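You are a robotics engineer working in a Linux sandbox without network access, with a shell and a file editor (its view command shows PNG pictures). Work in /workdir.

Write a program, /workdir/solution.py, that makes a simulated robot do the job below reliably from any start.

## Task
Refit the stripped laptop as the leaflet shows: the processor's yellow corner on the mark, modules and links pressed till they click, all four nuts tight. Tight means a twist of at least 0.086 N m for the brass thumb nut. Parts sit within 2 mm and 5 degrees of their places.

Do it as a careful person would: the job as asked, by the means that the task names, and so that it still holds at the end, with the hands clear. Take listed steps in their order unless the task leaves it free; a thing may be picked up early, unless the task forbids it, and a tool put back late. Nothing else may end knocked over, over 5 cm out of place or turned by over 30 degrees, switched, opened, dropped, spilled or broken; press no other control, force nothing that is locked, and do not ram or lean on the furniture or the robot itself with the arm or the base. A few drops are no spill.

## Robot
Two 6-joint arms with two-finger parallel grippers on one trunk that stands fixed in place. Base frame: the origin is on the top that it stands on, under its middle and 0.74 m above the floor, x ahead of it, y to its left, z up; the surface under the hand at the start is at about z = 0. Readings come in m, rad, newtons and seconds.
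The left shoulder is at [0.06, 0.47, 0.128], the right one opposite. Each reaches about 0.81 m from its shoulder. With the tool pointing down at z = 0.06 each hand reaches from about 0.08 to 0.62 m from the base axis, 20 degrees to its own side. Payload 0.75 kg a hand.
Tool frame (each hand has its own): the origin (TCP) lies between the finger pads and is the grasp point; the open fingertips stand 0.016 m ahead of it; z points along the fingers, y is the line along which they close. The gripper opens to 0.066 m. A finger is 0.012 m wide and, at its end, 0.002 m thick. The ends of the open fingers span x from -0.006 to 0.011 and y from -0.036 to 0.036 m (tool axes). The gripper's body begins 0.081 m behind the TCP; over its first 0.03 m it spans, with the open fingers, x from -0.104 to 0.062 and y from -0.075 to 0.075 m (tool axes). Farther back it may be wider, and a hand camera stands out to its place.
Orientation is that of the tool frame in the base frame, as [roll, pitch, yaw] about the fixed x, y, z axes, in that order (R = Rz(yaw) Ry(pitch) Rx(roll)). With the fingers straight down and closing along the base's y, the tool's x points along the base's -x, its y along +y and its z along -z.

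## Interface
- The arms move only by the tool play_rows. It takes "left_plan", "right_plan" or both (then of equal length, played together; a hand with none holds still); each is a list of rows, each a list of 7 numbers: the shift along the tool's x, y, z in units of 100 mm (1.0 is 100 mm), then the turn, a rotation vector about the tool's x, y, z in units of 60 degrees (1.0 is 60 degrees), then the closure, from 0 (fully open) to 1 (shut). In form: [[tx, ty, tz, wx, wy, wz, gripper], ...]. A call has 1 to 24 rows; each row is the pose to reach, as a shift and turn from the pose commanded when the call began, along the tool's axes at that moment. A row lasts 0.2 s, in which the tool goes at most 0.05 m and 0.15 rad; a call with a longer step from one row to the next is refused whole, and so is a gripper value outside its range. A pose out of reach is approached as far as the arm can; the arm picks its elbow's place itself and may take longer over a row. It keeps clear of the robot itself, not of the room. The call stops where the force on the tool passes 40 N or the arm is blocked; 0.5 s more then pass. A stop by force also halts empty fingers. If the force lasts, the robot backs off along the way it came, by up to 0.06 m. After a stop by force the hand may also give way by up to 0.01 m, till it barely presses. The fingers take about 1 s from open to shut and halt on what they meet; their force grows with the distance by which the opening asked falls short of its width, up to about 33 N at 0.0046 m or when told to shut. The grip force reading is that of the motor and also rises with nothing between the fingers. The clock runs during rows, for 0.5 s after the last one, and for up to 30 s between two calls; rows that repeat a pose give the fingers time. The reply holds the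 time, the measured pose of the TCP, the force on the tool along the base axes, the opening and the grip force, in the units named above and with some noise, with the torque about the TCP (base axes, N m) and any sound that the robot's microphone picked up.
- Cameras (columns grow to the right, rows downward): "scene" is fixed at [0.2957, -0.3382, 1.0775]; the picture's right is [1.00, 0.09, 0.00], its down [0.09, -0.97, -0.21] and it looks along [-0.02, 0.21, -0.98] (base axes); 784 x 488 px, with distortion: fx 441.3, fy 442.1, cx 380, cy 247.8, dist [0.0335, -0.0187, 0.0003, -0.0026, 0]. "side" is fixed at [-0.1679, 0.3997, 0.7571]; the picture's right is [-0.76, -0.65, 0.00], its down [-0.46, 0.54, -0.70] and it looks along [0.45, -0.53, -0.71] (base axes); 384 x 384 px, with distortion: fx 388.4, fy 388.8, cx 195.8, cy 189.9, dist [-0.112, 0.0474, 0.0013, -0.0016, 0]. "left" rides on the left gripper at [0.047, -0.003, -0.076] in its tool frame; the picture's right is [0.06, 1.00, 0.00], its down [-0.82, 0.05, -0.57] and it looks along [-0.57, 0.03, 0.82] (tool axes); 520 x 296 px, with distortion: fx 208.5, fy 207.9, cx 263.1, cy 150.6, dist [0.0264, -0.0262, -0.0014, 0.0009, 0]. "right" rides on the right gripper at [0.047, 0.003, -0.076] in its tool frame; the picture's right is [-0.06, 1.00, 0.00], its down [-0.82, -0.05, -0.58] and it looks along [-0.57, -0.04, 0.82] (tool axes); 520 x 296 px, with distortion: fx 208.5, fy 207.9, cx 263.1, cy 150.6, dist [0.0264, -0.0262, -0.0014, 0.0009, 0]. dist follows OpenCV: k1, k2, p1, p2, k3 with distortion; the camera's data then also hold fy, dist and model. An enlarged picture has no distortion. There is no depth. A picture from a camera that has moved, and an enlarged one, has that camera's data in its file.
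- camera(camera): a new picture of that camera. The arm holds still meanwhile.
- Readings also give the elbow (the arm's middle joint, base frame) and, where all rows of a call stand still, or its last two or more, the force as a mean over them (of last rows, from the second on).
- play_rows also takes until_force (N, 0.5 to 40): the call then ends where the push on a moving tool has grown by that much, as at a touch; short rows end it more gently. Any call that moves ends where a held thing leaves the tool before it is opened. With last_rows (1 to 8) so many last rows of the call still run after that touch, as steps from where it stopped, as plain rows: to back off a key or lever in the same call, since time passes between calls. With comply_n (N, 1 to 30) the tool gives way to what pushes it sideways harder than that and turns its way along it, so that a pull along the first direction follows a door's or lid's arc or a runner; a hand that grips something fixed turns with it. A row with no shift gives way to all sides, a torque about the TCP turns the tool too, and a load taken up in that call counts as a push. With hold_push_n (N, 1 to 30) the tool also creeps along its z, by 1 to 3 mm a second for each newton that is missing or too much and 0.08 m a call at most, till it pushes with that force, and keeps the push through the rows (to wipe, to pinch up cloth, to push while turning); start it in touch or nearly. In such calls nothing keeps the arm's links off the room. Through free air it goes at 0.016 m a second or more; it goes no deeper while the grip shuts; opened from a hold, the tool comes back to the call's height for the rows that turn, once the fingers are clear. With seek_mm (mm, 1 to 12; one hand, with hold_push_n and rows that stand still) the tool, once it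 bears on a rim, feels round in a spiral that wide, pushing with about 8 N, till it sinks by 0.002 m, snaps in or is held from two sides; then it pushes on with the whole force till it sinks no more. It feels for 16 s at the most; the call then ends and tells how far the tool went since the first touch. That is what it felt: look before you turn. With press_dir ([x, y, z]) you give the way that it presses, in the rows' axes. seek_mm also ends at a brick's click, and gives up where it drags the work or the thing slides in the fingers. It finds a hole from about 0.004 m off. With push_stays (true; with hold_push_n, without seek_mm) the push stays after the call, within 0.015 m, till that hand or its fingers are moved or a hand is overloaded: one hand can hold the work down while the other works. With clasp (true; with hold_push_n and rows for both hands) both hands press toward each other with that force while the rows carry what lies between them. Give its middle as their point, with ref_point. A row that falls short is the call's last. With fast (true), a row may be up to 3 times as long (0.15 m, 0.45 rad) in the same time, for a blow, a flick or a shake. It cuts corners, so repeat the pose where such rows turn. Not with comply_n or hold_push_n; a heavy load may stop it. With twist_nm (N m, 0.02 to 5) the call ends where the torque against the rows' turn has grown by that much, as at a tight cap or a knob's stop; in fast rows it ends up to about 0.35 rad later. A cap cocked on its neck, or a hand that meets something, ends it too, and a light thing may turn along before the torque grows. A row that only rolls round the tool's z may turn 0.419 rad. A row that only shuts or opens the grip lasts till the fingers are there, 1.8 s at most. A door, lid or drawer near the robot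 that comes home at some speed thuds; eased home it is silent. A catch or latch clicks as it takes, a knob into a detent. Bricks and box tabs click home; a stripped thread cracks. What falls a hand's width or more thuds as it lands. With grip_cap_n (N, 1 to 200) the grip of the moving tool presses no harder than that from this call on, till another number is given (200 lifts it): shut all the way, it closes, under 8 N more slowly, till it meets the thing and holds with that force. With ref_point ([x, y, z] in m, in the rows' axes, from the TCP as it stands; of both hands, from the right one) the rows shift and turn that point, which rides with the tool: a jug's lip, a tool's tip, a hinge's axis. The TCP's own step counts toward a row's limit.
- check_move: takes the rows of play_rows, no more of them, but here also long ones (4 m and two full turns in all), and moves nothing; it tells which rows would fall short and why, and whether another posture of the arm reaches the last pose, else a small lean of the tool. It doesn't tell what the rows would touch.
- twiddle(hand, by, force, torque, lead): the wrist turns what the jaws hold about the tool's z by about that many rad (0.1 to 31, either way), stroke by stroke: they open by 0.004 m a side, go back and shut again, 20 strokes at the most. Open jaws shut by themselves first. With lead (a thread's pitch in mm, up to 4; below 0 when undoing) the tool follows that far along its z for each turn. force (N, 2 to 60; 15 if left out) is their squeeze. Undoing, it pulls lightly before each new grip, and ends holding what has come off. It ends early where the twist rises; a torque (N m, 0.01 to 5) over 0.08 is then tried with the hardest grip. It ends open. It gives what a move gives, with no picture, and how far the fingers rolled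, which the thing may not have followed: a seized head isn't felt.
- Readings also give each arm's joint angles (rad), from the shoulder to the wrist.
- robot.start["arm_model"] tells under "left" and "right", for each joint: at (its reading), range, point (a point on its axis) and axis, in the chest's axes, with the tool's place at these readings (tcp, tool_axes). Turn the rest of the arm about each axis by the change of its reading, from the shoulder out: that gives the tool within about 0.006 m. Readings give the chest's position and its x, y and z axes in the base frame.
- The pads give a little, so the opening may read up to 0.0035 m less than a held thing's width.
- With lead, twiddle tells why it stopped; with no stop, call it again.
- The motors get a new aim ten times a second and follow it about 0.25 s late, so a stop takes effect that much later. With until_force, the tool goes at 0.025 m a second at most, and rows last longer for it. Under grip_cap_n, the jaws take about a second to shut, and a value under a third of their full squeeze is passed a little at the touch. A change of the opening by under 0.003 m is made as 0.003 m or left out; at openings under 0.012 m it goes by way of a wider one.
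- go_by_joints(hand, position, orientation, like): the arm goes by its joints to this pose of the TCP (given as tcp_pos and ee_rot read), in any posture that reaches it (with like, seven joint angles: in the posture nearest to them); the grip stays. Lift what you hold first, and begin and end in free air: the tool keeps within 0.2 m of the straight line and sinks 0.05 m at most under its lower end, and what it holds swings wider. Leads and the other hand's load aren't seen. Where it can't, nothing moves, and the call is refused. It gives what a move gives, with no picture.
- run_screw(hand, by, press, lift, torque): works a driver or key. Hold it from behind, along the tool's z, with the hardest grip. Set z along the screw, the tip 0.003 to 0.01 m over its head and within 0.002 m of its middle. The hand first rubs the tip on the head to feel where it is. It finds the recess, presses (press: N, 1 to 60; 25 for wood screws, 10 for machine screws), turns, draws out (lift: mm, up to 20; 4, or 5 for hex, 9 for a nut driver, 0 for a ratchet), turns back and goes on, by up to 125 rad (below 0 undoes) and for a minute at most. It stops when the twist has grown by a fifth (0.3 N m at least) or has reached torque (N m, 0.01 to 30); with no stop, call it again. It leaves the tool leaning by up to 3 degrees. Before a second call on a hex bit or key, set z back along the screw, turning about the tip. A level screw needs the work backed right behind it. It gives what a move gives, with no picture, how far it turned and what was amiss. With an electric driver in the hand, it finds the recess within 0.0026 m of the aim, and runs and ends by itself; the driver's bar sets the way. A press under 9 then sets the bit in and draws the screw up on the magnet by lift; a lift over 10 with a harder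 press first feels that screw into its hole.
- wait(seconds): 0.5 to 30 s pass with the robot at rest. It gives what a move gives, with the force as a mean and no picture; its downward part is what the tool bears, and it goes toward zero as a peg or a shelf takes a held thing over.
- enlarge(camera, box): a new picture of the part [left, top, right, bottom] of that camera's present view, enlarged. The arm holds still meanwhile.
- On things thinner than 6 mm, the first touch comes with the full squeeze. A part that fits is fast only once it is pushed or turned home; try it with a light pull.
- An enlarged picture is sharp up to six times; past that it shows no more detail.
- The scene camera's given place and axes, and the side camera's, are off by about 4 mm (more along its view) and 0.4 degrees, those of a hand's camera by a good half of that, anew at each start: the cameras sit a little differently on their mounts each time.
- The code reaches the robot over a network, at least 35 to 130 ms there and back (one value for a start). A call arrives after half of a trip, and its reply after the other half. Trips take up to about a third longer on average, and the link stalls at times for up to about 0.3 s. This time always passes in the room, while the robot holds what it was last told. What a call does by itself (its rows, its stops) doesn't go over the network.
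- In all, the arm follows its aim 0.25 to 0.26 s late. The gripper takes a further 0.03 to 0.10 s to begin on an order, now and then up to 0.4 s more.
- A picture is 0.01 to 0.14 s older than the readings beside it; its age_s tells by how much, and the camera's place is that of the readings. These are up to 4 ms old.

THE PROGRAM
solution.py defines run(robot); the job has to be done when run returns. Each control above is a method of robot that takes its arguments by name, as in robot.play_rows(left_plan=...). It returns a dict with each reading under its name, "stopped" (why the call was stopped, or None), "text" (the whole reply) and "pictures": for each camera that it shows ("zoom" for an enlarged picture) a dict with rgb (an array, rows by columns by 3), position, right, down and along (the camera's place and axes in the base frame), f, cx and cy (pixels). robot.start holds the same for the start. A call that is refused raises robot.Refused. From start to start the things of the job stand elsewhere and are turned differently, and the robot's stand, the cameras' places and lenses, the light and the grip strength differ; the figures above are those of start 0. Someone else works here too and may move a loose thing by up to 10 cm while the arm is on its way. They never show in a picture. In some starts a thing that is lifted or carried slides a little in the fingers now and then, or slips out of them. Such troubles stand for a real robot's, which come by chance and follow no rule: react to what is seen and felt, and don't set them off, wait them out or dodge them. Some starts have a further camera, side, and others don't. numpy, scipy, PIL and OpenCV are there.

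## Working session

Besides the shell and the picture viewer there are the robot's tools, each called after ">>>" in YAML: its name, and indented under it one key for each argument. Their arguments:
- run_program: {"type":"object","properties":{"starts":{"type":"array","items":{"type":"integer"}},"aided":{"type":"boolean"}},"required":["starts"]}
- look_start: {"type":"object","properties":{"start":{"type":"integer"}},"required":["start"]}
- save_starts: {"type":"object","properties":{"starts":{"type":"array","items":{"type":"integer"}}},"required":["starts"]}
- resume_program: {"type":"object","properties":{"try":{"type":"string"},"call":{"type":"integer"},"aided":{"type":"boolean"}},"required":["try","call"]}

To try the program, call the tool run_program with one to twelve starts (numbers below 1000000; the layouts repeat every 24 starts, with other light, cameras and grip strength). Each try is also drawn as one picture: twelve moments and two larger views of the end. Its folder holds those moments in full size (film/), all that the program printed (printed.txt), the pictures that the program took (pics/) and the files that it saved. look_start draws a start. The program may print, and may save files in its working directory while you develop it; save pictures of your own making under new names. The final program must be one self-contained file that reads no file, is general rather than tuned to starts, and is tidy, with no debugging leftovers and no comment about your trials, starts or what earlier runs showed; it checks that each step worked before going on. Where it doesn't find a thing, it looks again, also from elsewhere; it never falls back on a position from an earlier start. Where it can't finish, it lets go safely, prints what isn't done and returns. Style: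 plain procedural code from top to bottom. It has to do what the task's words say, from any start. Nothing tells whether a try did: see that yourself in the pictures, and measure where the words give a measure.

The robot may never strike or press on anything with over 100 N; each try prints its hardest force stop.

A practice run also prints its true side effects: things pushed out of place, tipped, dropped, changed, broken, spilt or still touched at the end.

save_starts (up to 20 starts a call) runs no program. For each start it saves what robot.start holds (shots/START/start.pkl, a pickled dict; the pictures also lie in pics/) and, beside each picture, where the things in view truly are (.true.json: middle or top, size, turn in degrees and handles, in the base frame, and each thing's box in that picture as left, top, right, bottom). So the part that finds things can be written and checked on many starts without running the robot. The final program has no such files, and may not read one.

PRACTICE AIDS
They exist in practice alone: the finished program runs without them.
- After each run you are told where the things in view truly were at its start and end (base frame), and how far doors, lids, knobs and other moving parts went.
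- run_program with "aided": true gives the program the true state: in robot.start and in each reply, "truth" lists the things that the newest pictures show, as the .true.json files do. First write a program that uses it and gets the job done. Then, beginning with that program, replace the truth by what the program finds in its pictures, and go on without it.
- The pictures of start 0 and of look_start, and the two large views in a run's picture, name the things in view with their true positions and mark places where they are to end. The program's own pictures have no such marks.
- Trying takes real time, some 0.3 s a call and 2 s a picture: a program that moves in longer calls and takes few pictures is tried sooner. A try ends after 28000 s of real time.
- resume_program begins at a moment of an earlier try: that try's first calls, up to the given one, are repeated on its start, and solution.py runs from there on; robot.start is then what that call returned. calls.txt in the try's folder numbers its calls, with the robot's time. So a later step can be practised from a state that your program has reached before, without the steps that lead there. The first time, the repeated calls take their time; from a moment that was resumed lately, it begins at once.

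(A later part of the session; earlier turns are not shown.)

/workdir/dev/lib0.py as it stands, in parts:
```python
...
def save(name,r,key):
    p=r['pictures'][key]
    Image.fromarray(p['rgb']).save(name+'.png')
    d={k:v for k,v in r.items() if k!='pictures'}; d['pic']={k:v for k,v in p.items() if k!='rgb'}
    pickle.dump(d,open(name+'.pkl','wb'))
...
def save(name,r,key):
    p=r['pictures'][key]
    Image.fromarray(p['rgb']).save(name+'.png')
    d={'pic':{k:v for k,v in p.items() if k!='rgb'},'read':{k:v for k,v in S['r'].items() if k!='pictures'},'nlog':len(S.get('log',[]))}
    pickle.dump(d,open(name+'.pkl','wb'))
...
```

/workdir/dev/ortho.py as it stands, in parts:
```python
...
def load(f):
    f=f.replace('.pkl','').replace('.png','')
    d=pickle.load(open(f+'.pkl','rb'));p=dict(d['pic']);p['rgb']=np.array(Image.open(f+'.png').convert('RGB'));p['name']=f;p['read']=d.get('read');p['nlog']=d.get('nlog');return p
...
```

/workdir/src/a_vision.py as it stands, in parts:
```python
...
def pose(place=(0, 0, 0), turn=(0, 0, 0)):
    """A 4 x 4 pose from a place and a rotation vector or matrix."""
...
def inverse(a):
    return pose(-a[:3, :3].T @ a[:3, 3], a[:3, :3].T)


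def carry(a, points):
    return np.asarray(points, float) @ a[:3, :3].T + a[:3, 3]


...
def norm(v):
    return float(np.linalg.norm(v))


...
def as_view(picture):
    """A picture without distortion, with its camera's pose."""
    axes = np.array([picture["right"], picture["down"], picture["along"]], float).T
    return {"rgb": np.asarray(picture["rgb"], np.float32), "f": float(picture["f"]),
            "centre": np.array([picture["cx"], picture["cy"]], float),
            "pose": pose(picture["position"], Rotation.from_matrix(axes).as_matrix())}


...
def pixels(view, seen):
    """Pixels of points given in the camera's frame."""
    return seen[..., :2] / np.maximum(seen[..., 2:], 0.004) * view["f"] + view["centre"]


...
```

View /tmp/a.png

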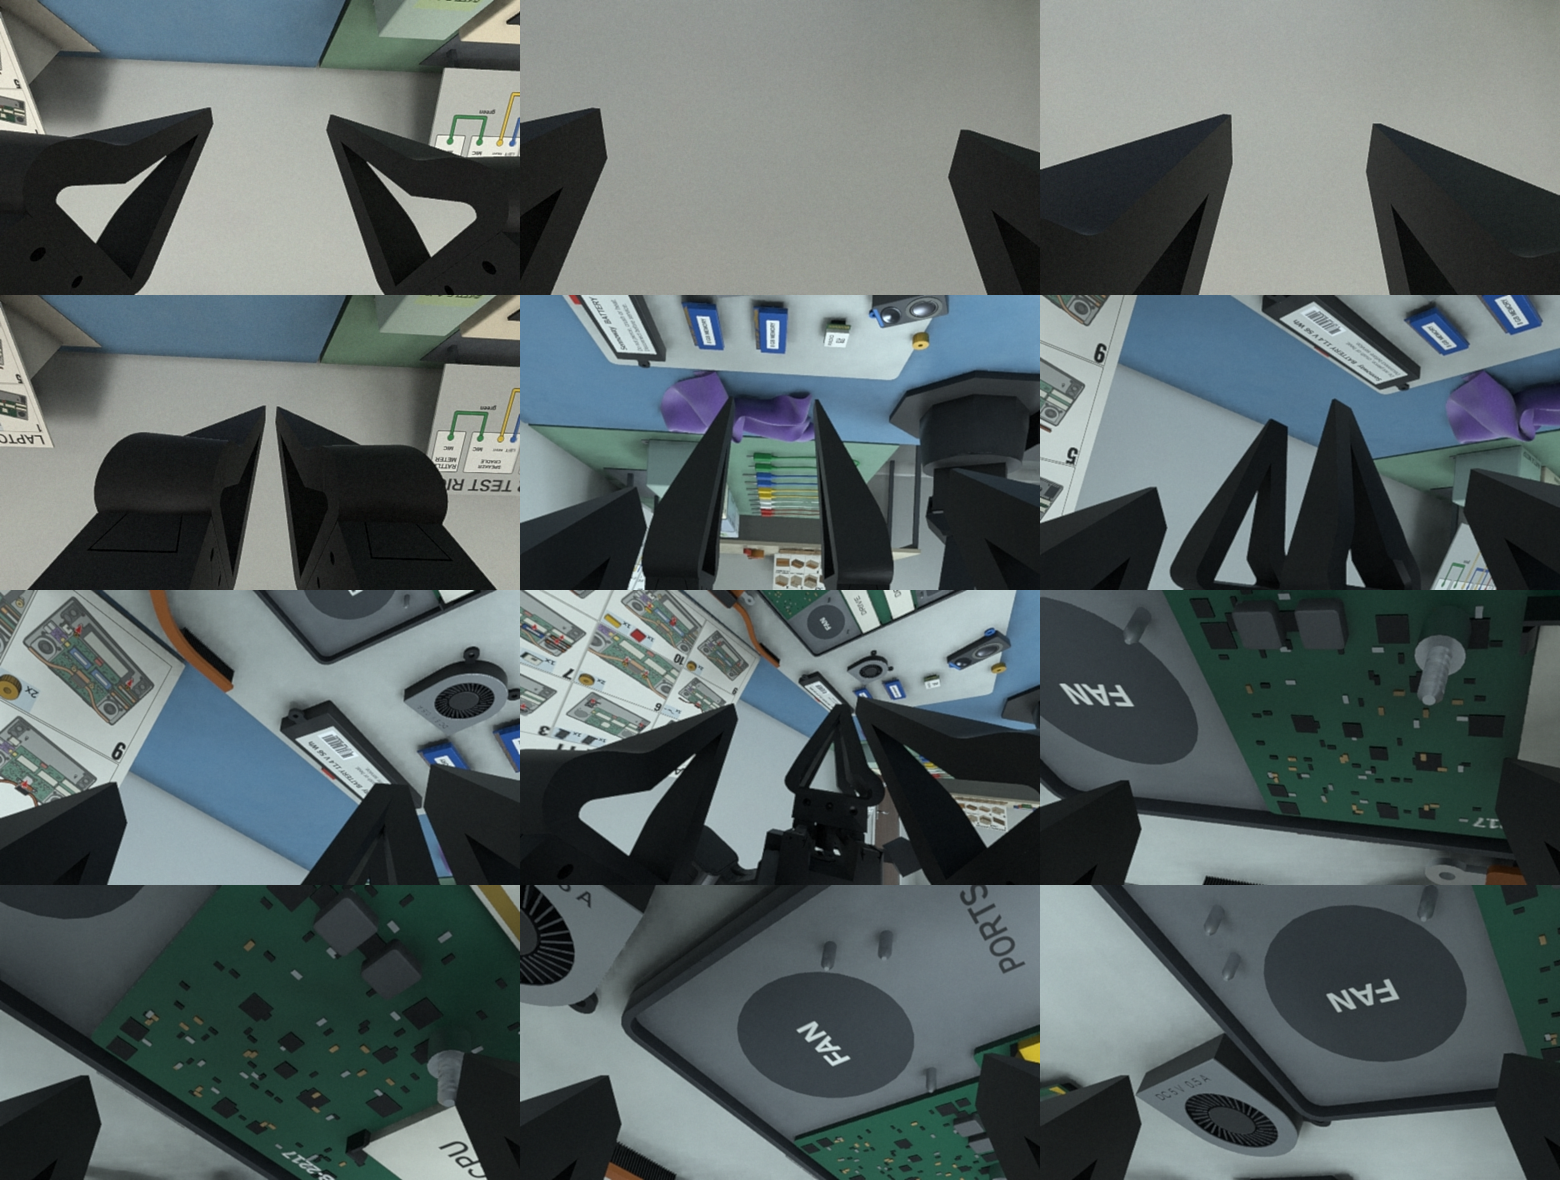

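```bash
cd /workdir/dev; cat > t6.py <<'E'
from ba import *
from scipy.optimize import least_squares
def tool(p,h): return pose(p['read'][h+'_tcp_pos'],Rotation.from_euler('xyz',p['read'][h+'_ee_rot']).as_matrix())
for h in('left','right'):
    obs={}
    for g in(0,0.3,0.6,0.9):
        p=load(f'/workdir/runs/009_start14/{h}_t{g}');v=as_view(p);C=inverse(tool(p,h))@v['pose'];op=p['read'][h+'_opening']
        gray=cv2.resize(v['rgb'].mean(2),None,fx=4,fy=4,interpolation=cv2.INTER_CUBIC)
        m=(cv2.GaussianBlur(gray,(0,0),2)<np.percentile(gray,95)*0.58).astype('u1')
        cs=sorted(cv2.findContours(m,cv2.RETR_EXTERNAL,cv2.CHAIN_APPROX_NONE)[0],key=cv2.contourArea)[-2:]
        for c in cs:
            s=1 if c[:,0,0].mean()>1040 else -1
            a=(cv2.approxPolyDP(c,3,True)[:,0]+.5)/4-.5
            a=a[(a[:,0]>3)&(a[:,0]<515)&(a[:,1]<290)]
            if g in(0.3,):print(h,s,a.round(1).tolist())
            A=a[a[:,1]<a[:,1].min()+5];A=A[np.argmin(A[:,0]*s)];B=a[a[:,1]>A[1]+25]
            obs.setdefault((s,'A'),[]).append((v,C,op,A))
            if len(B): obs.setdefault((s,'B'),[]).append((v,C,op,B[np.argmin(B[:,1])]))
    for (s,n),L in obs.items():
        f=lambda x:np.concatenate([pixels(v,carry(inverse(C),x+[0,s*op/2,0]))-a for v,C,op,a in L])
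        r=least_squares(f,[0,0,0.016],loss='soft_l1');print(h,s,n,(r.x*1e3).round(2),r.fun.round(1))
    print((C[:3,3]*1e3).round(2))
E
python3 t6.py
```

```text
left 1 [[386.9, 126.6], [377.1, 175.1], [395.1, 126.6]]
left -1 [[134.6, 111.4], [125.1, 111.1], [139.1, 161.4]]
left -1 A [ 6.84 -0.83 17.95] [ 0.1 -0.9 -0.1  0.7 -0.   0.2  0.  -0.1]
left -1 B [-2.98 -0.68 17.59] [ 0.2  0.  -0.3  0.   0.1 -0.1  0.1 -0. ]
left 1 A [ 6.79 -0.69 17.72] [ 0.1  0.  -0.3  0.2  0.2 -0.2 -0.  -0.1]
left 1 B [-3.42 -0.64 17.81] [ 0.2  0.3 -0.4  0.3  0.1  0.2  0.1 -1.4]
[ 46.25  -3.29 -75.42]
right -1 [[143.6, 122.6], [135.1, 122.9], [153.6, 171.6]]
right 1 [[418.6, -0.4], [418.6, 3.9], [420.9, 6.4], [419.4, 9.4], [422.1, 8.6], [421.4, 12.4], [422.4, 13.6], [421.1, 15.6], [425.4, 26.1], [425.6, 30.6], [424.6, 32.1], [426.9, 34.6], [427.1, 39.1], [425.4, 45.4], [427.1, 47.6], [426.9, 49.4], [429.1, 51.1], [428.4, 56.4], [429.9, 58.9], [431.4, 59.1], [431.1, 65.4], [433.1, 73.1], [432.4, 76.9], [435.6, 78.4], [435.1, 80.4], [437.1, 87.4], [435.6, 91.6], [437.4, 95.1], [438.4, 104.4], [441.6, 111.1], [434.9, 111.1], [414.1, 106.4], [404.9, 107.9], [399.6, 155.6], [401.1, 163.4]]
right -1 A [ 9.63  3.48 14.63] [ 0.4 -0.6 -0.4 -0.4 -0.5  0.6  0.5  0.4]
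right -1 B [-0.35  3.45 14.76] [ 0.4 -0.8 -0.6  0.3 -0.2 -0.2  0.3  0.6]
right 1 A [22.45  6.69 33.87] [  44.6   -2.7  -11.3    3.   -68.1    7.9   10.1 -102.8]
right 1 B [-232.79  265.74  968.96] [   5.    -0.7   -2.6    1.9   -9.     1.     2.9 -126.1]
[ 47.13   3.53 -74.81]
```

```bash
cd /workdir/dev; cat > t7.py <<'E'
from ba import *
from scipy.optimize import least_squares
def tool(p,h): return pose(p['read'][h+'_tcp_pos'],Rotation.from_euler('xyz',p['read'][h+'_ee_rot']).as_matrix())
h='left';off=np.array([-0.7,-0.75,1.8])*1e-3;obs=[]
for g in(0,0.3,0.6,0.9):
    p=load(f'/workdir/runs/009_start14/{h}_t{g}');v=as_view(p);C=inverse(tool(p,h))@v['pose'];C[:3,3]-=off;op=p['read'][h+'_opening']
    gray=cv2.resize(v['rgb'].mean(2),None,fx=4,fy=4,interpolation=cv2.INTER_CUBIC)
    m=(cv2.GaussianBlur(gray,(0,0),2)<85).astype('u1')
    for c in sorted(cv2.findContours(m,cv2.RETR_EXTERNAL,cv2.CHAIN_APPROX_NONE)[0],key=cv2.contourArea)[-2:]:
        s=1 if c[:,0,0].mean()>1040 else -1;a=(c[::3,0]+.5)/4-.5;a=a[(a[:,0]>3)&(a[:,0]<515)&(a[:,1]<290)]
        obs.append((v,C,op,s,a))
def poly(x): return np.array([[x[0],x[1],-4],[x[2],x[3],16],[x[4],x[5],x[6]],[x[7],x[8],x[9]],[x[10],x[11],-24]])*1e-3
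def f(x):
    out=[]
    for v,C,op,s,a in obs:
        Q=pixels(v,carry(inverse(C),(poly(x)+[0,op/2,0])*[1,s,1]));d=[]
        for p,q in zip(Q,Q[1:]):
            t=np.clip((a-p)@(q-p)/((q-p)@(q-p)),0,1);d.append(np.linalg.norm(a-p-t[:,None]*(q-p),axis=1))
        out.append(np.min(d,0))
    return np.concatenate(out)
x=[15,12,7.5,1.5,7.5,0,16,-2.5,0,16,-18,0]
for fs in(8,3,1,.3): r=least_squares(f,x,loss='cauchy',f_scale=fs);x=r.x
print((poly(x)*1e3).round(2),np.median(r.fun),np.mean(r.fun<0.6))
ims=[]
H=np.array([[-3,0,16.5],[8,0,16.5],[8,2,16.5],[-3,2,16.5],[-22,0,-35],[22,0,-35],[23,24,-22],[27,27,-36],[-22,24,-35],[30,0,-60],[30,27,-60],[-22,0,-60]])*1e-3
for g in(0,0.6,0.9):
    p=load(f'/workdir/runs/009_start14/{h}_f{g}');v=as_view(p);C=inverse(tool(p,h))@v['pose'];C[:3,3]-=off;op=p['read'][h+'_opening'];im=p['rgb'].copy()
    for s in(-1,1):
        Q=pixels(v,carry(inverse(C),(H+[0,op/2,0])*[1,s,1]));cv2.polylines(im,[cv2.convexHull(Q.astype('i4'))],True,(255,0,0))
    ims.append(im)
Image.fromarray(np.hstack(ims)).save('/tmp/a.png')
E
python3 t7.py
```

```text
[[ -0.11  38.6   -4.  ]
 [  7.77   1.3   16.  ]
 [  7.41   0.11  16.15]
 [ -2.4    0.06  16.07]
 [-16.68   4.12 -24.  ]] 0.39760698335009825 0.6103339994290609
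```

View /tmp/a.png

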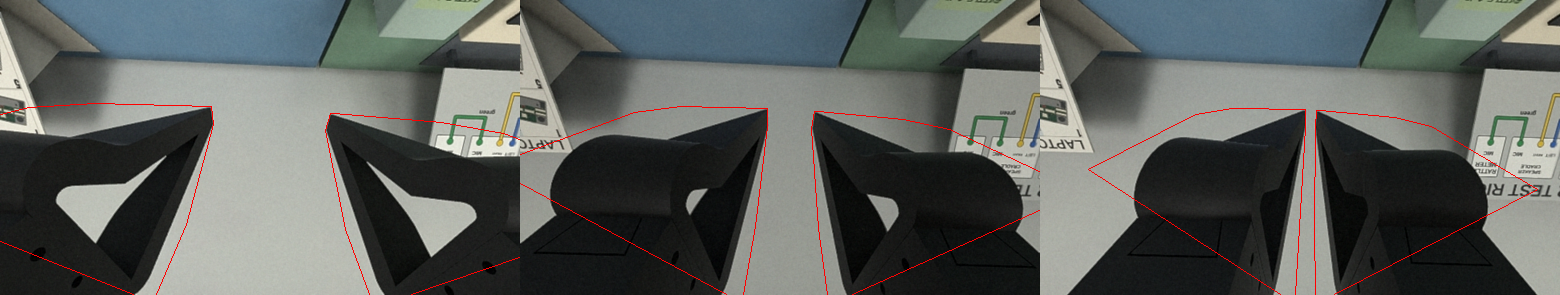

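```bash
cd /workdir && ls -la . src dev runs && cat mk.sh && cat src/a_vision.py
```

```text
.:
total 52
drwxr-xr-x  8 agent agent 4096 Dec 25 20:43 .
drwxr-xr-x 22 root  root  4096 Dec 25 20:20 ..
drwxr-xr-x  2 agent agent 4096 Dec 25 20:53 dev
-rwxr-xr-x  1 agent agent   44 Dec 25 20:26 mk.sh
drwxr-xr-x  2 agent agent 4096 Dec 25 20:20 pics
drwxr-xr-x 11 agent agent 4096 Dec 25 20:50 runs
drwxr-xr-x 26 agent agent 4096 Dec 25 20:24 shots
-rw-r--r--  1 agent agent 6725 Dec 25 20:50 solution.py
drwxr-xr-x  2 agent agent 4096 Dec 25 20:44 src
drwxr-xr-x  3 agent agent 4096 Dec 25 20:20 start0
-rw-r--r--  1 agent agent  655 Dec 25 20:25 tab.py

dev:
total 84
drwxr-xr-x 2 agent agent 4096 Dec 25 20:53 .
drwxr-xr-x 8 agent agent 4096 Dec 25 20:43 ..
-rw-r--r-- 1 agent agent 3036 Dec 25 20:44 ba.py
-rw-r--r-- 1 agent agent 1723 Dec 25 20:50 e1.py
-rw-r--r-- 1 agent agent  426 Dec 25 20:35 kin.py
-rw-r--r-- 1 agent agent 5002 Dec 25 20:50 lib0.py
-rw-r--r-- 1 agent agent  478 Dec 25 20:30 mont.py
-rw-r--r-- 1 agent agent 1604 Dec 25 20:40 ortho.py
-rw-r--r-- 1 agent agent 7829 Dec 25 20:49 par.py
-rw-r--r-- 1 agent agent 1410 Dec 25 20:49 sceneT.pkl
-rw-r--r-- 1 agent agent  556 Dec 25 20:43 t1.py
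-rw-r--r-- 1 agent agent  996 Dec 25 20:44 t2.py
-rw-r--r-- 1 agent agent  938 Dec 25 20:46 t3.py
-rw-r--r-- 1 agent agent 1398 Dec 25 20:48 t4.py
-rw-r--r-- 1 agent agent 1325 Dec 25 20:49 t5.py
-rw-r--r-- 1 agent agent 1374 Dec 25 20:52 t6.py
-rw-r--r-- 1 agent agent 1952 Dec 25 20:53 t7.py
-rw-r--r-- 1 agent agent 6097 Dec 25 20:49 val.json

runs:
total 60
drwxr-xr-x 11 agent agent  4096 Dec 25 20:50 .
drwxr-xr-x  8 agent agent  4096 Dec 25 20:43 ..
drwxr-xr-x  4 agent agent  4096 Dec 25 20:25 003_start14
drwxr-xr-x  4 agent agent  4096 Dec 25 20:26 004_start14
drwxr-xr-x  4 agent agent  4096 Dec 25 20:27 005_start14
drwxr-xr-x  4 agent agent  4096 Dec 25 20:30 006_start14
drwxr-xr-x  4 agent agent  4096 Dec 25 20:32 007_start14
drwxr-xr-x  4 agent agent  4096 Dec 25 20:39 008_start0
drwxr-xr-x  4 agent agent 12288 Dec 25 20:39 008_start2
drwxr-xr-x  4 agent agent 12288 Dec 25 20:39 008_start8
drwxr-xr-x  4 agent agent  4096 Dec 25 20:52 009_start14

src:
total 24
drwxr-xr-x 2 agent agent  4096 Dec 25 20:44 .
drwxr-xr-x 8 agent agent  4096 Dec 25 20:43 ..
-rw-r--r-- 1 agent agent 16380 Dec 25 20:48 a_vision.py
#!/bin/bash
cat "$@" > /workdir/solution.py
import cv2
import numpy as np
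from scipy.spatial.transform import Rotation

MM = 0.001
DEG = np.pi / 180


# ------------------------------------------------------------------ poses

def pose(place=(0, 0, 0), turn=(0, 0, 0)):
    """A 4 x 4 pose from a place and a rotation vector or matrix."""
    out = np.eye(4)
    turn = np.asarray(turn, float)
    out[:3, :3] = turn if turn.ndim == 2 else cv2.Rodrigues(turn)[0]
    out[:3, 3] = place
    return out


def inverse(a):
    return pose(-a[:3, :3].T @ a[:3, 3], a[:3, :3].T)


def carry(a, points):
    return np.asarray(points, float) @ a[:3, :3].T + a[:3, 3]


def turn_of(a):
    return Rotation.from_matrix(a[:3, :3]).as_rotvec()


def gap(a, b):
    """Shift and turn that lead from pose a to pose b, in a's axes."""
    between = inverse(a) @ b
    return np.r_[between[:3, 3], turn_of(between)]


def heading(a):
    return np.arctan2(a[1, 0] - a[0, 1], a[0, 0] + a[1, 1])


def tilt_of(a):
    return np.arccos(np.clip(a[2, 2], -1, 1))


def norm(v):
    return float(np.linalg.norm(v))


# ------------------------------------------------------------------ shapes

def box(u, v, wide, deep, corner=0.0):
    """Outline of a rectangle, with round corners if asked."""
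    arc = np.linspace(0, np.pi / 2, 4) if corner else np.zeros(1)
    points = []
    for k, (a, b) in enumerate([(1, 1), (-1, 1), (-1, -1), (1, -1)]):
        middle = np.array([u + a * (wide / 2 - corner), v + b * (deep / 2 - corner)])
        points += [middle + corner * np.array([np.cos(t), np.sin(t)]) for t in arc + k * np.pi / 2]
    return np.array(points)


def disc(u, v, radius, deep=None, start=0, end=360):
    """Outline of a circle or ellipse, or a stretch of it."""
    t = np.radians(np.arange(start, min(end + 1, start + 360), 7.5))
    return np.c_[u + radius * np.cos(t), v + (deep or radius) * np.sin(t)]


def shape(prisms, spacing=1.0):
    """A model from (outline, foot, top, colour) prisms in mm, with points spaced along its edges."""
    solids, samples = [], []
    for k, (outline, foot, top, colour) in enumerate(sorted(prisms, key=lambda p: p[2])):
        outline = np.asarray(outline, float)
        ring = np.r_[outline, outline[:1]]
        run = np.r_[0, np.cumsum(np.linalg.norm(np.diff(ring, axis=0), axis=1))]
        along = (np.arange(max(6, round(run[-1] / spacing))) + 0.5) * run[-1] / max(6, round(run[-1] / spacing))
        side = np.searchsorted(run, along) - 1
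        way = (ring[side + 1] - ring[side]) / (run[side + 1] - run[side])[:, None]
        spot = ring[side] + way * (along - run[side])[:, None]
        for level, face in [(top, 2 * k)] + [(foot, 2 * k + 1)] * int(top - foot > 2.5):
            samples.append(np.c_[spot * MM, np.full(len(spot), level * MM), way, 0 * along, np.full(len(spot), face)])
        cuts = np.unique(np.r_[run[:-1], np.arange(0, run[-1] - 1, 20.0)])
        fine = np.c_[np.interp(cuts, run, ring[:, 0]), np.interp(cuts, run, ring[:, 1])]
        solids.append((np.c_[fine, np.full(len(fine), foot)] * MM, np.c_[fine, np.full(len(fine), top)] * MM, colour))
    samples = np.vstack(samples)
    points = np.vstack([level for s in solids for level in s[:2]])
    return {"solids": solids, "points": samples[:, :3], "ways": samples[:, 3:6], "faces": samples[:, 6].astype(int),
            "colours": np.array([c for s in solids for c in (s[2][:3], np.multiply(s[2][:3], 0.55))], float),
            "shiny": np.repeat([len(s[2]) > 3 for s in solids], 2),
            "low": points.min(axis=0), "high": points.max(axis=0)}


# ------------------------------------------------------------------ pictures

def as_view(picture):
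    """A picture without distortion, with its camera's pose."""
    axes = np.array([picture["right"], picture["down"], picture["along"]], float).T
    return {"rgb": np.asarray(picture["rgb"], np.float32), "f": float(picture["f"]),
            "centre": np.array([picture["cx"], picture["cy"]], float),
            "pose": pose(picture["position"], Rotation.from_matrix(axes).as_matrix())}


def shrunk(view, times):
    if times <= 1:
        return view
    rgb = view["rgb"][:view["rgb"].shape[0] // times * times, :view["rgb"].shape[1] // times * times]
    rgb = cv2.resize(rgb, None, fx=1 / times, fy=1 / times, interpolation=cv2.INTER_AREA)
    return dict(view, rgb=rgb, f=view["f"] / times, centre=(view["centre"] + 0.5) / times - 0.5)


def pixels(view, seen):
    """Pixels of points given in the camera's frame."""
    return seen[..., :2] / np.maximum(seen[..., 2:], 0.004) * view["f"] + view["centre"]


def project(view, points):
    return pixels(view, carry(inverse(view["pose"]), points))


def sample(image, where, outside=0):
    where = np.asarray(where, np.float32)
    return cv2.remap(image, where[..., 0], where[..., 1], cv2.INTER_LINEAR, borderValue=outside)


def fill(canvas, outline, value):
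    cv2.fillPoly(canvas, [np.round(np.clip(outline, -8000, 8000) * 16).astype(np.int32)], int(value), shift=4)


def paint(view, model, place, canvas=None, value=None):
    """Which face of the model each pixel shows (-1: none); with value, its silhouette in that value."""
    if canvas is None:
        canvas = np.full(view["rgb"].shape[:2], -1, np.int16)
    seen_from = inverse(view["pose"]) @ place
    size = np.array(canvas.shape[::-1])
    for k, (foot, top, _) in enumerate(model["solids"]):
        upper = carry(seen_from, top)
        if upper[:, 2].max() < 0.004:
            continue
        upper = pixels(view, upper)
        lower = pixels(view, carry(seen_from, foot))
        both = np.r_[upper, lower]
        if (both.max(axis=0) < 0).any() or (both.min(axis=0) > size).any():
            continue
        if top[0, 2] > foot[0, 2]:
            wall = 2 * k + 1 if value is None else value
            along, drop = np.roll(upper, -1, axis=0) - upper, lower - upper
            for i in np.flatnonzero(along[:, 0] * drop[:, 1] > along[:, 1] * drop[:, 0]):
                j = (i + 1) % len(upper)
                fill(canvas, np.array([upper[i], upper[j], lower[j], lower[i]]), wall)
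        fill(canvas, upper, 2 * k if value is None else value)
    return canvas


def visible_edges(view, model, place, covers):
    """The model's edge points that the view should show, with the faces on both sides of each."""
    faces = paint(view, model, place)
    hidden = np.zeros(faces.shape, np.int16)
    for other, other_place in covers:
        paint(view, other, other_place, hidden, 1)
    faces[cv2.dilate(hidden, np.ones((7, 7), np.uint8)) > 0] = -2
    seen_from = inverse(view["pose"]) @ place
    seen = carry(seen_from, model["points"])
    spot = pixels(view, seen)
    way = pixels(view, seen + 1e-4 * model["ways"] @ seen_from[:3, :3].T) - spot
    out = np.c_[-way[:, 1], way[:, 0]] / (np.linalg.norm(way, axis=1, keepdims=True) + 1e-12)
    keep = np.flatnonzero((seen[:, 2] > 0.02) & (spot > 4).all(axis=1)
                          & (spot < np.array(faces.shape[::-1]) - 5).all(axis=1))

    def face_at(offset):
        at = np.round(spot[keep] + offset * out[keep]).astype(int)
        return faces[at[:, 1], at[:, 0]]

    own = model["faces"][keep]
    inner, outer, beyond = face_at(-1.7), face_at(1.7), face_at(3.0)
    outer = np.where(outer == own + 1, np.where(own % 2, outer, beyond), outer)
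    good = (inner == own) & (outer != own) & (outer != -2) & (beyond != -2)
    return keep[good], spot[keep[good]], out[keep[good]], inner[good], outer[good]


def edge_matches(view, model, place, covers, reach):
    """For each visible edge point: where across the edge the picture has steps, and how well each suits."""
    index, spot, out, inner, outer = visible_edges(view, model, place, covers)
    colours = np.log(model["colours"] + 12)
    step = colours[inner] - colours[outer]
    size = np.linalg.norm(step, axis=1)
    known = (outer >= 0) & ~model["shiny"][inner] & ~model["shiny"][outer]
    use = np.flatnonzero(~known | (size > 0.3))
    use = use[np.linspace(0, len(use) - 1, min(len(use), 900)).astype(int)]
    if len(use) < 6:
        return None
    index, spot, out, inner, outer, step, size, known = [a[use] for a in (index, spot, out, inner, outer, step, size, known)]
    offsets = np.arange(-reach - 2, reach + 2.1, 0.5)
    line = spot[:, None] + offsets[None, :, None] * out[:, None]
    aside = np.c_[-out[:, 1], out[:, 0]][:, None]
    profile = sum(sample(view["rgb"], line + k * aside) for k in (-1, 0, 1)) / 3
    inside = ((line >= 0) & (line <= np.array(view["rgb"].shape[1::-1]) - 1)).all(axis=2)
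    slope = np.linalg.norm(profile[:, 1:-3] + profile[:, :-4] - profile[:, 3:-1] - profile[:, 4:], axis=2)
    before, here, after = slope[:, 1:-3], slope[:, 2:-2], slope[:, 3:-1]
    peak = (here > before) & (here >= after) & inside[:, :-8] & inside[:, 8:]
    shift = offsets[4:-4] + 0.25 * (after - before) / np.maximum(2 * here - before - after, 1e-6) * peak
    found = np.log(profile[:, :-8] + 12) - np.log(profile[:, 8:] + 12)
    strength = np.linalg.norm(found, axis=2)
    agree = np.einsum("mlc,mc->ml", found, step / (size[:, None] + 1e-9)) / (strength + 1e-9)
    wanted = np.where(known, np.clip(0.45 * size, 0.15, 1.0), 0.35)[:, None]
    suits = np.clip(strength / wanted - 0.25, 0, 1) * np.where(known[:, None], np.clip(agree, 0, 1) ** 3, 0.8) * peak
    weight = np.where(inner % 2 == 1, 0.3, np.where(outer == inner + 1, 0.5, 1.0))
    return {"view": view, "index": index, "points": model["points"][index], "spot": spot, "out": out,
            "shift": shift, "suits": suits, "weight": weight}


def edge_terms(match, place, spread):
    """Residuals in pixels, their weights and their derivatives by a shift and turn in the model's axes."""
    view = match["view"]
    seen_from = inverse(view["pose"]) @ place
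    seen = carry(seen_from, match["points"])
    moved = np.einsum("mi,mi->m", pixels(view, seen) - match["spot"], match["out"])
    off = match["shift"] - moved[:, None]
    score = match["suits"] / (1 + (off / spread) ** 2) ** 2
    best = (np.arange(len(off)), score.argmax(axis=1))
    pull = np.c_[match["out"], -np.einsum("mi,mi->m", match["out"], seen[:, :2]) / seen[:, 2]] * view["f"] / seen[:, 2:]
    pull = pull @ seen_from[:3, :3]
    return off[best], score[best] * match["weight"], np.c_[pull, np.cross(match["points"], pull)]


def fit(views, model, guess, doubt, search, covers=(), prior=None):
    """Fit the model's edges to the views.

    doubt: how far the pose may be from prior (else from guess), as shifts and turns in the model's axes.
    search: how far (m) an edge may lie from where the guess puts it.
    Returns the pose, the share of the edges that were found, and the pose's information matrix."""
    place, prior = guess, guess if prior is None else prior
    stiffness = np.diag(np.asarray(doubt, float) ** -2)
    share, knowledge = 0.0, np.zeros((6, 6))
    for reach_m in [search / 2.2 ** k for k in range(4) if search / 2.2 ** k > 0.5 * MM] + [0.0, 0.0]:
        matches = []
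        for view in views:
            distance = max(0.08, min(view["pose"][2, 3] / 0.8, norm(view["pose"][:3, 3] - place[:3, 3])))
            reach = max(2.5, reach_m * view["f"] / distance)
            times = int(np.ceil(reach / 9))
            match = edge_matches(shrunk(view, times), model, place, covers, np.ceil(reach / times))
            if match:
                matches.append((match, reach / times))
        if not matches:
            return guess, 0.0, np.zeros((6, 6))
        for narrowing in (1.0, 0.7, 0.5, 0.35, 0.25, 0.25):
            knowledge, drive, hits, total = np.zeros((6, 6)), np.zeros(6), 0.0, 0.0
            for match, reach in matches:
                spread = max(0.8, reach * narrowing)
                off, weight, slope = edge_terms(match, place, spread)
                hits += (np.minimum(2 * weight, match["weight"])).sum()
                total += match["weight"].sum()
                weight = weight / spread ** 2 * min(1.0, 300 / len(off))
                knowledge += slope.T @ (slope * weight[:, None])
                drive += slope.T @ (off * weight)
            change = np.linalg.solve(knowledge + stiffness, drive + stiffness @ gap(place, prior))
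            place = place @ pose(change[:3], change[3:])
            share = hits / (total + 10)
    return place, share, knowledge


def plan_view(view, middle, reach, grain):
    """The view as seen on the level plane through middle, up to reach (x, y) from it, at grain metres a pixel."""
    half = np.ceil(np.asarray(reach) / grain).astype(int)
    eye = view["pose"][:3, 3]
    plan = {"pose": pose(eye, np.diag([1.0, -1.0, -1.0])), "f": (eye[2] - middle[2]) / grain,
            "centre": half + (eye[:2] - middle[:2]) * [1, -1] / grain}
    columns, rows = np.meshgrid(np.arange(-half[0], half[0] + 1), np.arange(-half[1], half[1] + 1))
    plan["ground"] = middle + np.stack([columns, -rows, 0 * rows], axis=-1) * grain
    source = shrunk(view, int(grain * view["f"] / norm(eye - middle)))
    where = project(source, plan["ground"])
    plan["rgb"] = sample(source["rgb"], where)
    plan["shown"] = ((where > 0) & (where < np.array(source["rgb"].shape[1::-1]) - 1)).all(axis=2)
    return plan


def tints(rgb):
    """Two hue channels and a weak brightness channel."""
    red, green, blue = np.moveaxis(np.log(np.asarray(rgb, np.float32) + 15), -1, 0)
    return np.stack([red - green, blue - green, (red + green + blue) * 0.17], axis=-1)


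def ridges(rgb):
    """The direction of edges as a doubled angle, with a strength that saturates."""
    logs = np.log(rgb + 15)
    across, down = cv2.Sobel(logs, -1, 1, 0, scale=1 / 4), cv2.Sobel(logs, -1, 0, 1, scale=1 / 4)
    doubled = np.stack([(across ** 2 - down ** 2).sum(axis=2), 2 * (across * down).sum(axis=2)], axis=-1)
    return doubled / (np.linalg.norm(doubled, axis=2, keepdims=True) + 0.12)


def likely_places(view, model, rest, reach, turns, count=4):
    """Poses near rest, turned about the vertical, at which the view looks like the model; the likeliest first."""
    size = model["high"] - model["low"]
    grain = max(norm(size[:2]) / 45, 0.7 * MM)
    corners = carry(pose(turn=rest[:3, :3]), [model["low"], model["high"]])
    middle = rest[:3, 3] + [0, 0, corners[:, 2].max()]
    half = int(0.5 * (norm(size) + 2 * norm((model["high"] + model["low"])[:2] / 2)) / grain) + 2
    plan = plan_view(view, middle, np.asarray(reach) * np.ones(2) + half * grain, grain)
    if not plan["shown"].any():
        return []
    shown = cv2.erode(plan["shown"].astype(np.uint8), np.ones((3, 3), np.uint8))[..., None]
    edges, tint = ridges(plan["rgb"]) * shown, tints(plan["rgb"])
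    tint = np.dstack([tint, (tint ** 2).sum(axis=2)])
    offset = plan["centre"] - np.array(shown.shape[1::-1]) // 2 + half
    stamp = {"pose": plan["pose"], "f": plan["f"] * 2, "centre": offset * 2 + 0.5, "rgb": np.zeros((4 * half + 2,) * 2)}
    palette = np.vstack([model["colours"], [[135, 140, 150]]]).astype(np.float32)
    best, best_turn = -9.0, 0.0
    for turn in turns:
        faces = paint(stamp, model, pose(rest[:3, 3], Rotation.from_rotvec([0, 0, turn]).as_matrix() @ rest[:3, :3]))
        rgb = cv2.resize(palette[faces], None, fx=0.5, fy=0.5, interpolation=cv2.INTER_AREA)
        body = cv2.resize((faces >= 0).astype(np.float32), None, fx=0.5, fy=0.5, interpolation=cv2.INTER_AREA) ** 4
        body = (body / body.sum())[..., None]
        outline, wanted = ridges(rgb), tints(rgb)
        score = cv2.matchTemplate(edges, outline / np.linalg.norm(outline, axis=2).sum(), cv2.TM_CCORR)
        unlike = cv2.matchTemplate(tint, np.dstack([-2 * wanted * body, body]), cv2.TM_CCORR) + (wanted ** 2 * body).sum()
        score = score - 0.8 * np.sqrt(np.maximum(unlike, 0) + 0.03)
        best, best_turn = np.maximum(score, best), np.where(score > best, turn, best_turn)
    best[shown[half:-half, half:-half, 0] == 0] = -9.0
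    places = []
    while len(places) < count and best.max() > -0.3:
        row, column = np.unravel_index(best.argmax(), best.shape)
        turn = Rotation.from_rotvec([0, 0, best_turn[row, column]]).as_matrix()
        at = np.r_[plan["ground"][row + half, column + half, :2], rest[2, 3]]
        places.append((pose(at, turn @ rest[:3, :3]), float(best.max())))
        cv2.circle(best, (int(column), int(row)), max(3, int(0.4 * size[:2].min() / grain)), -9.0, -1)
    return places
```

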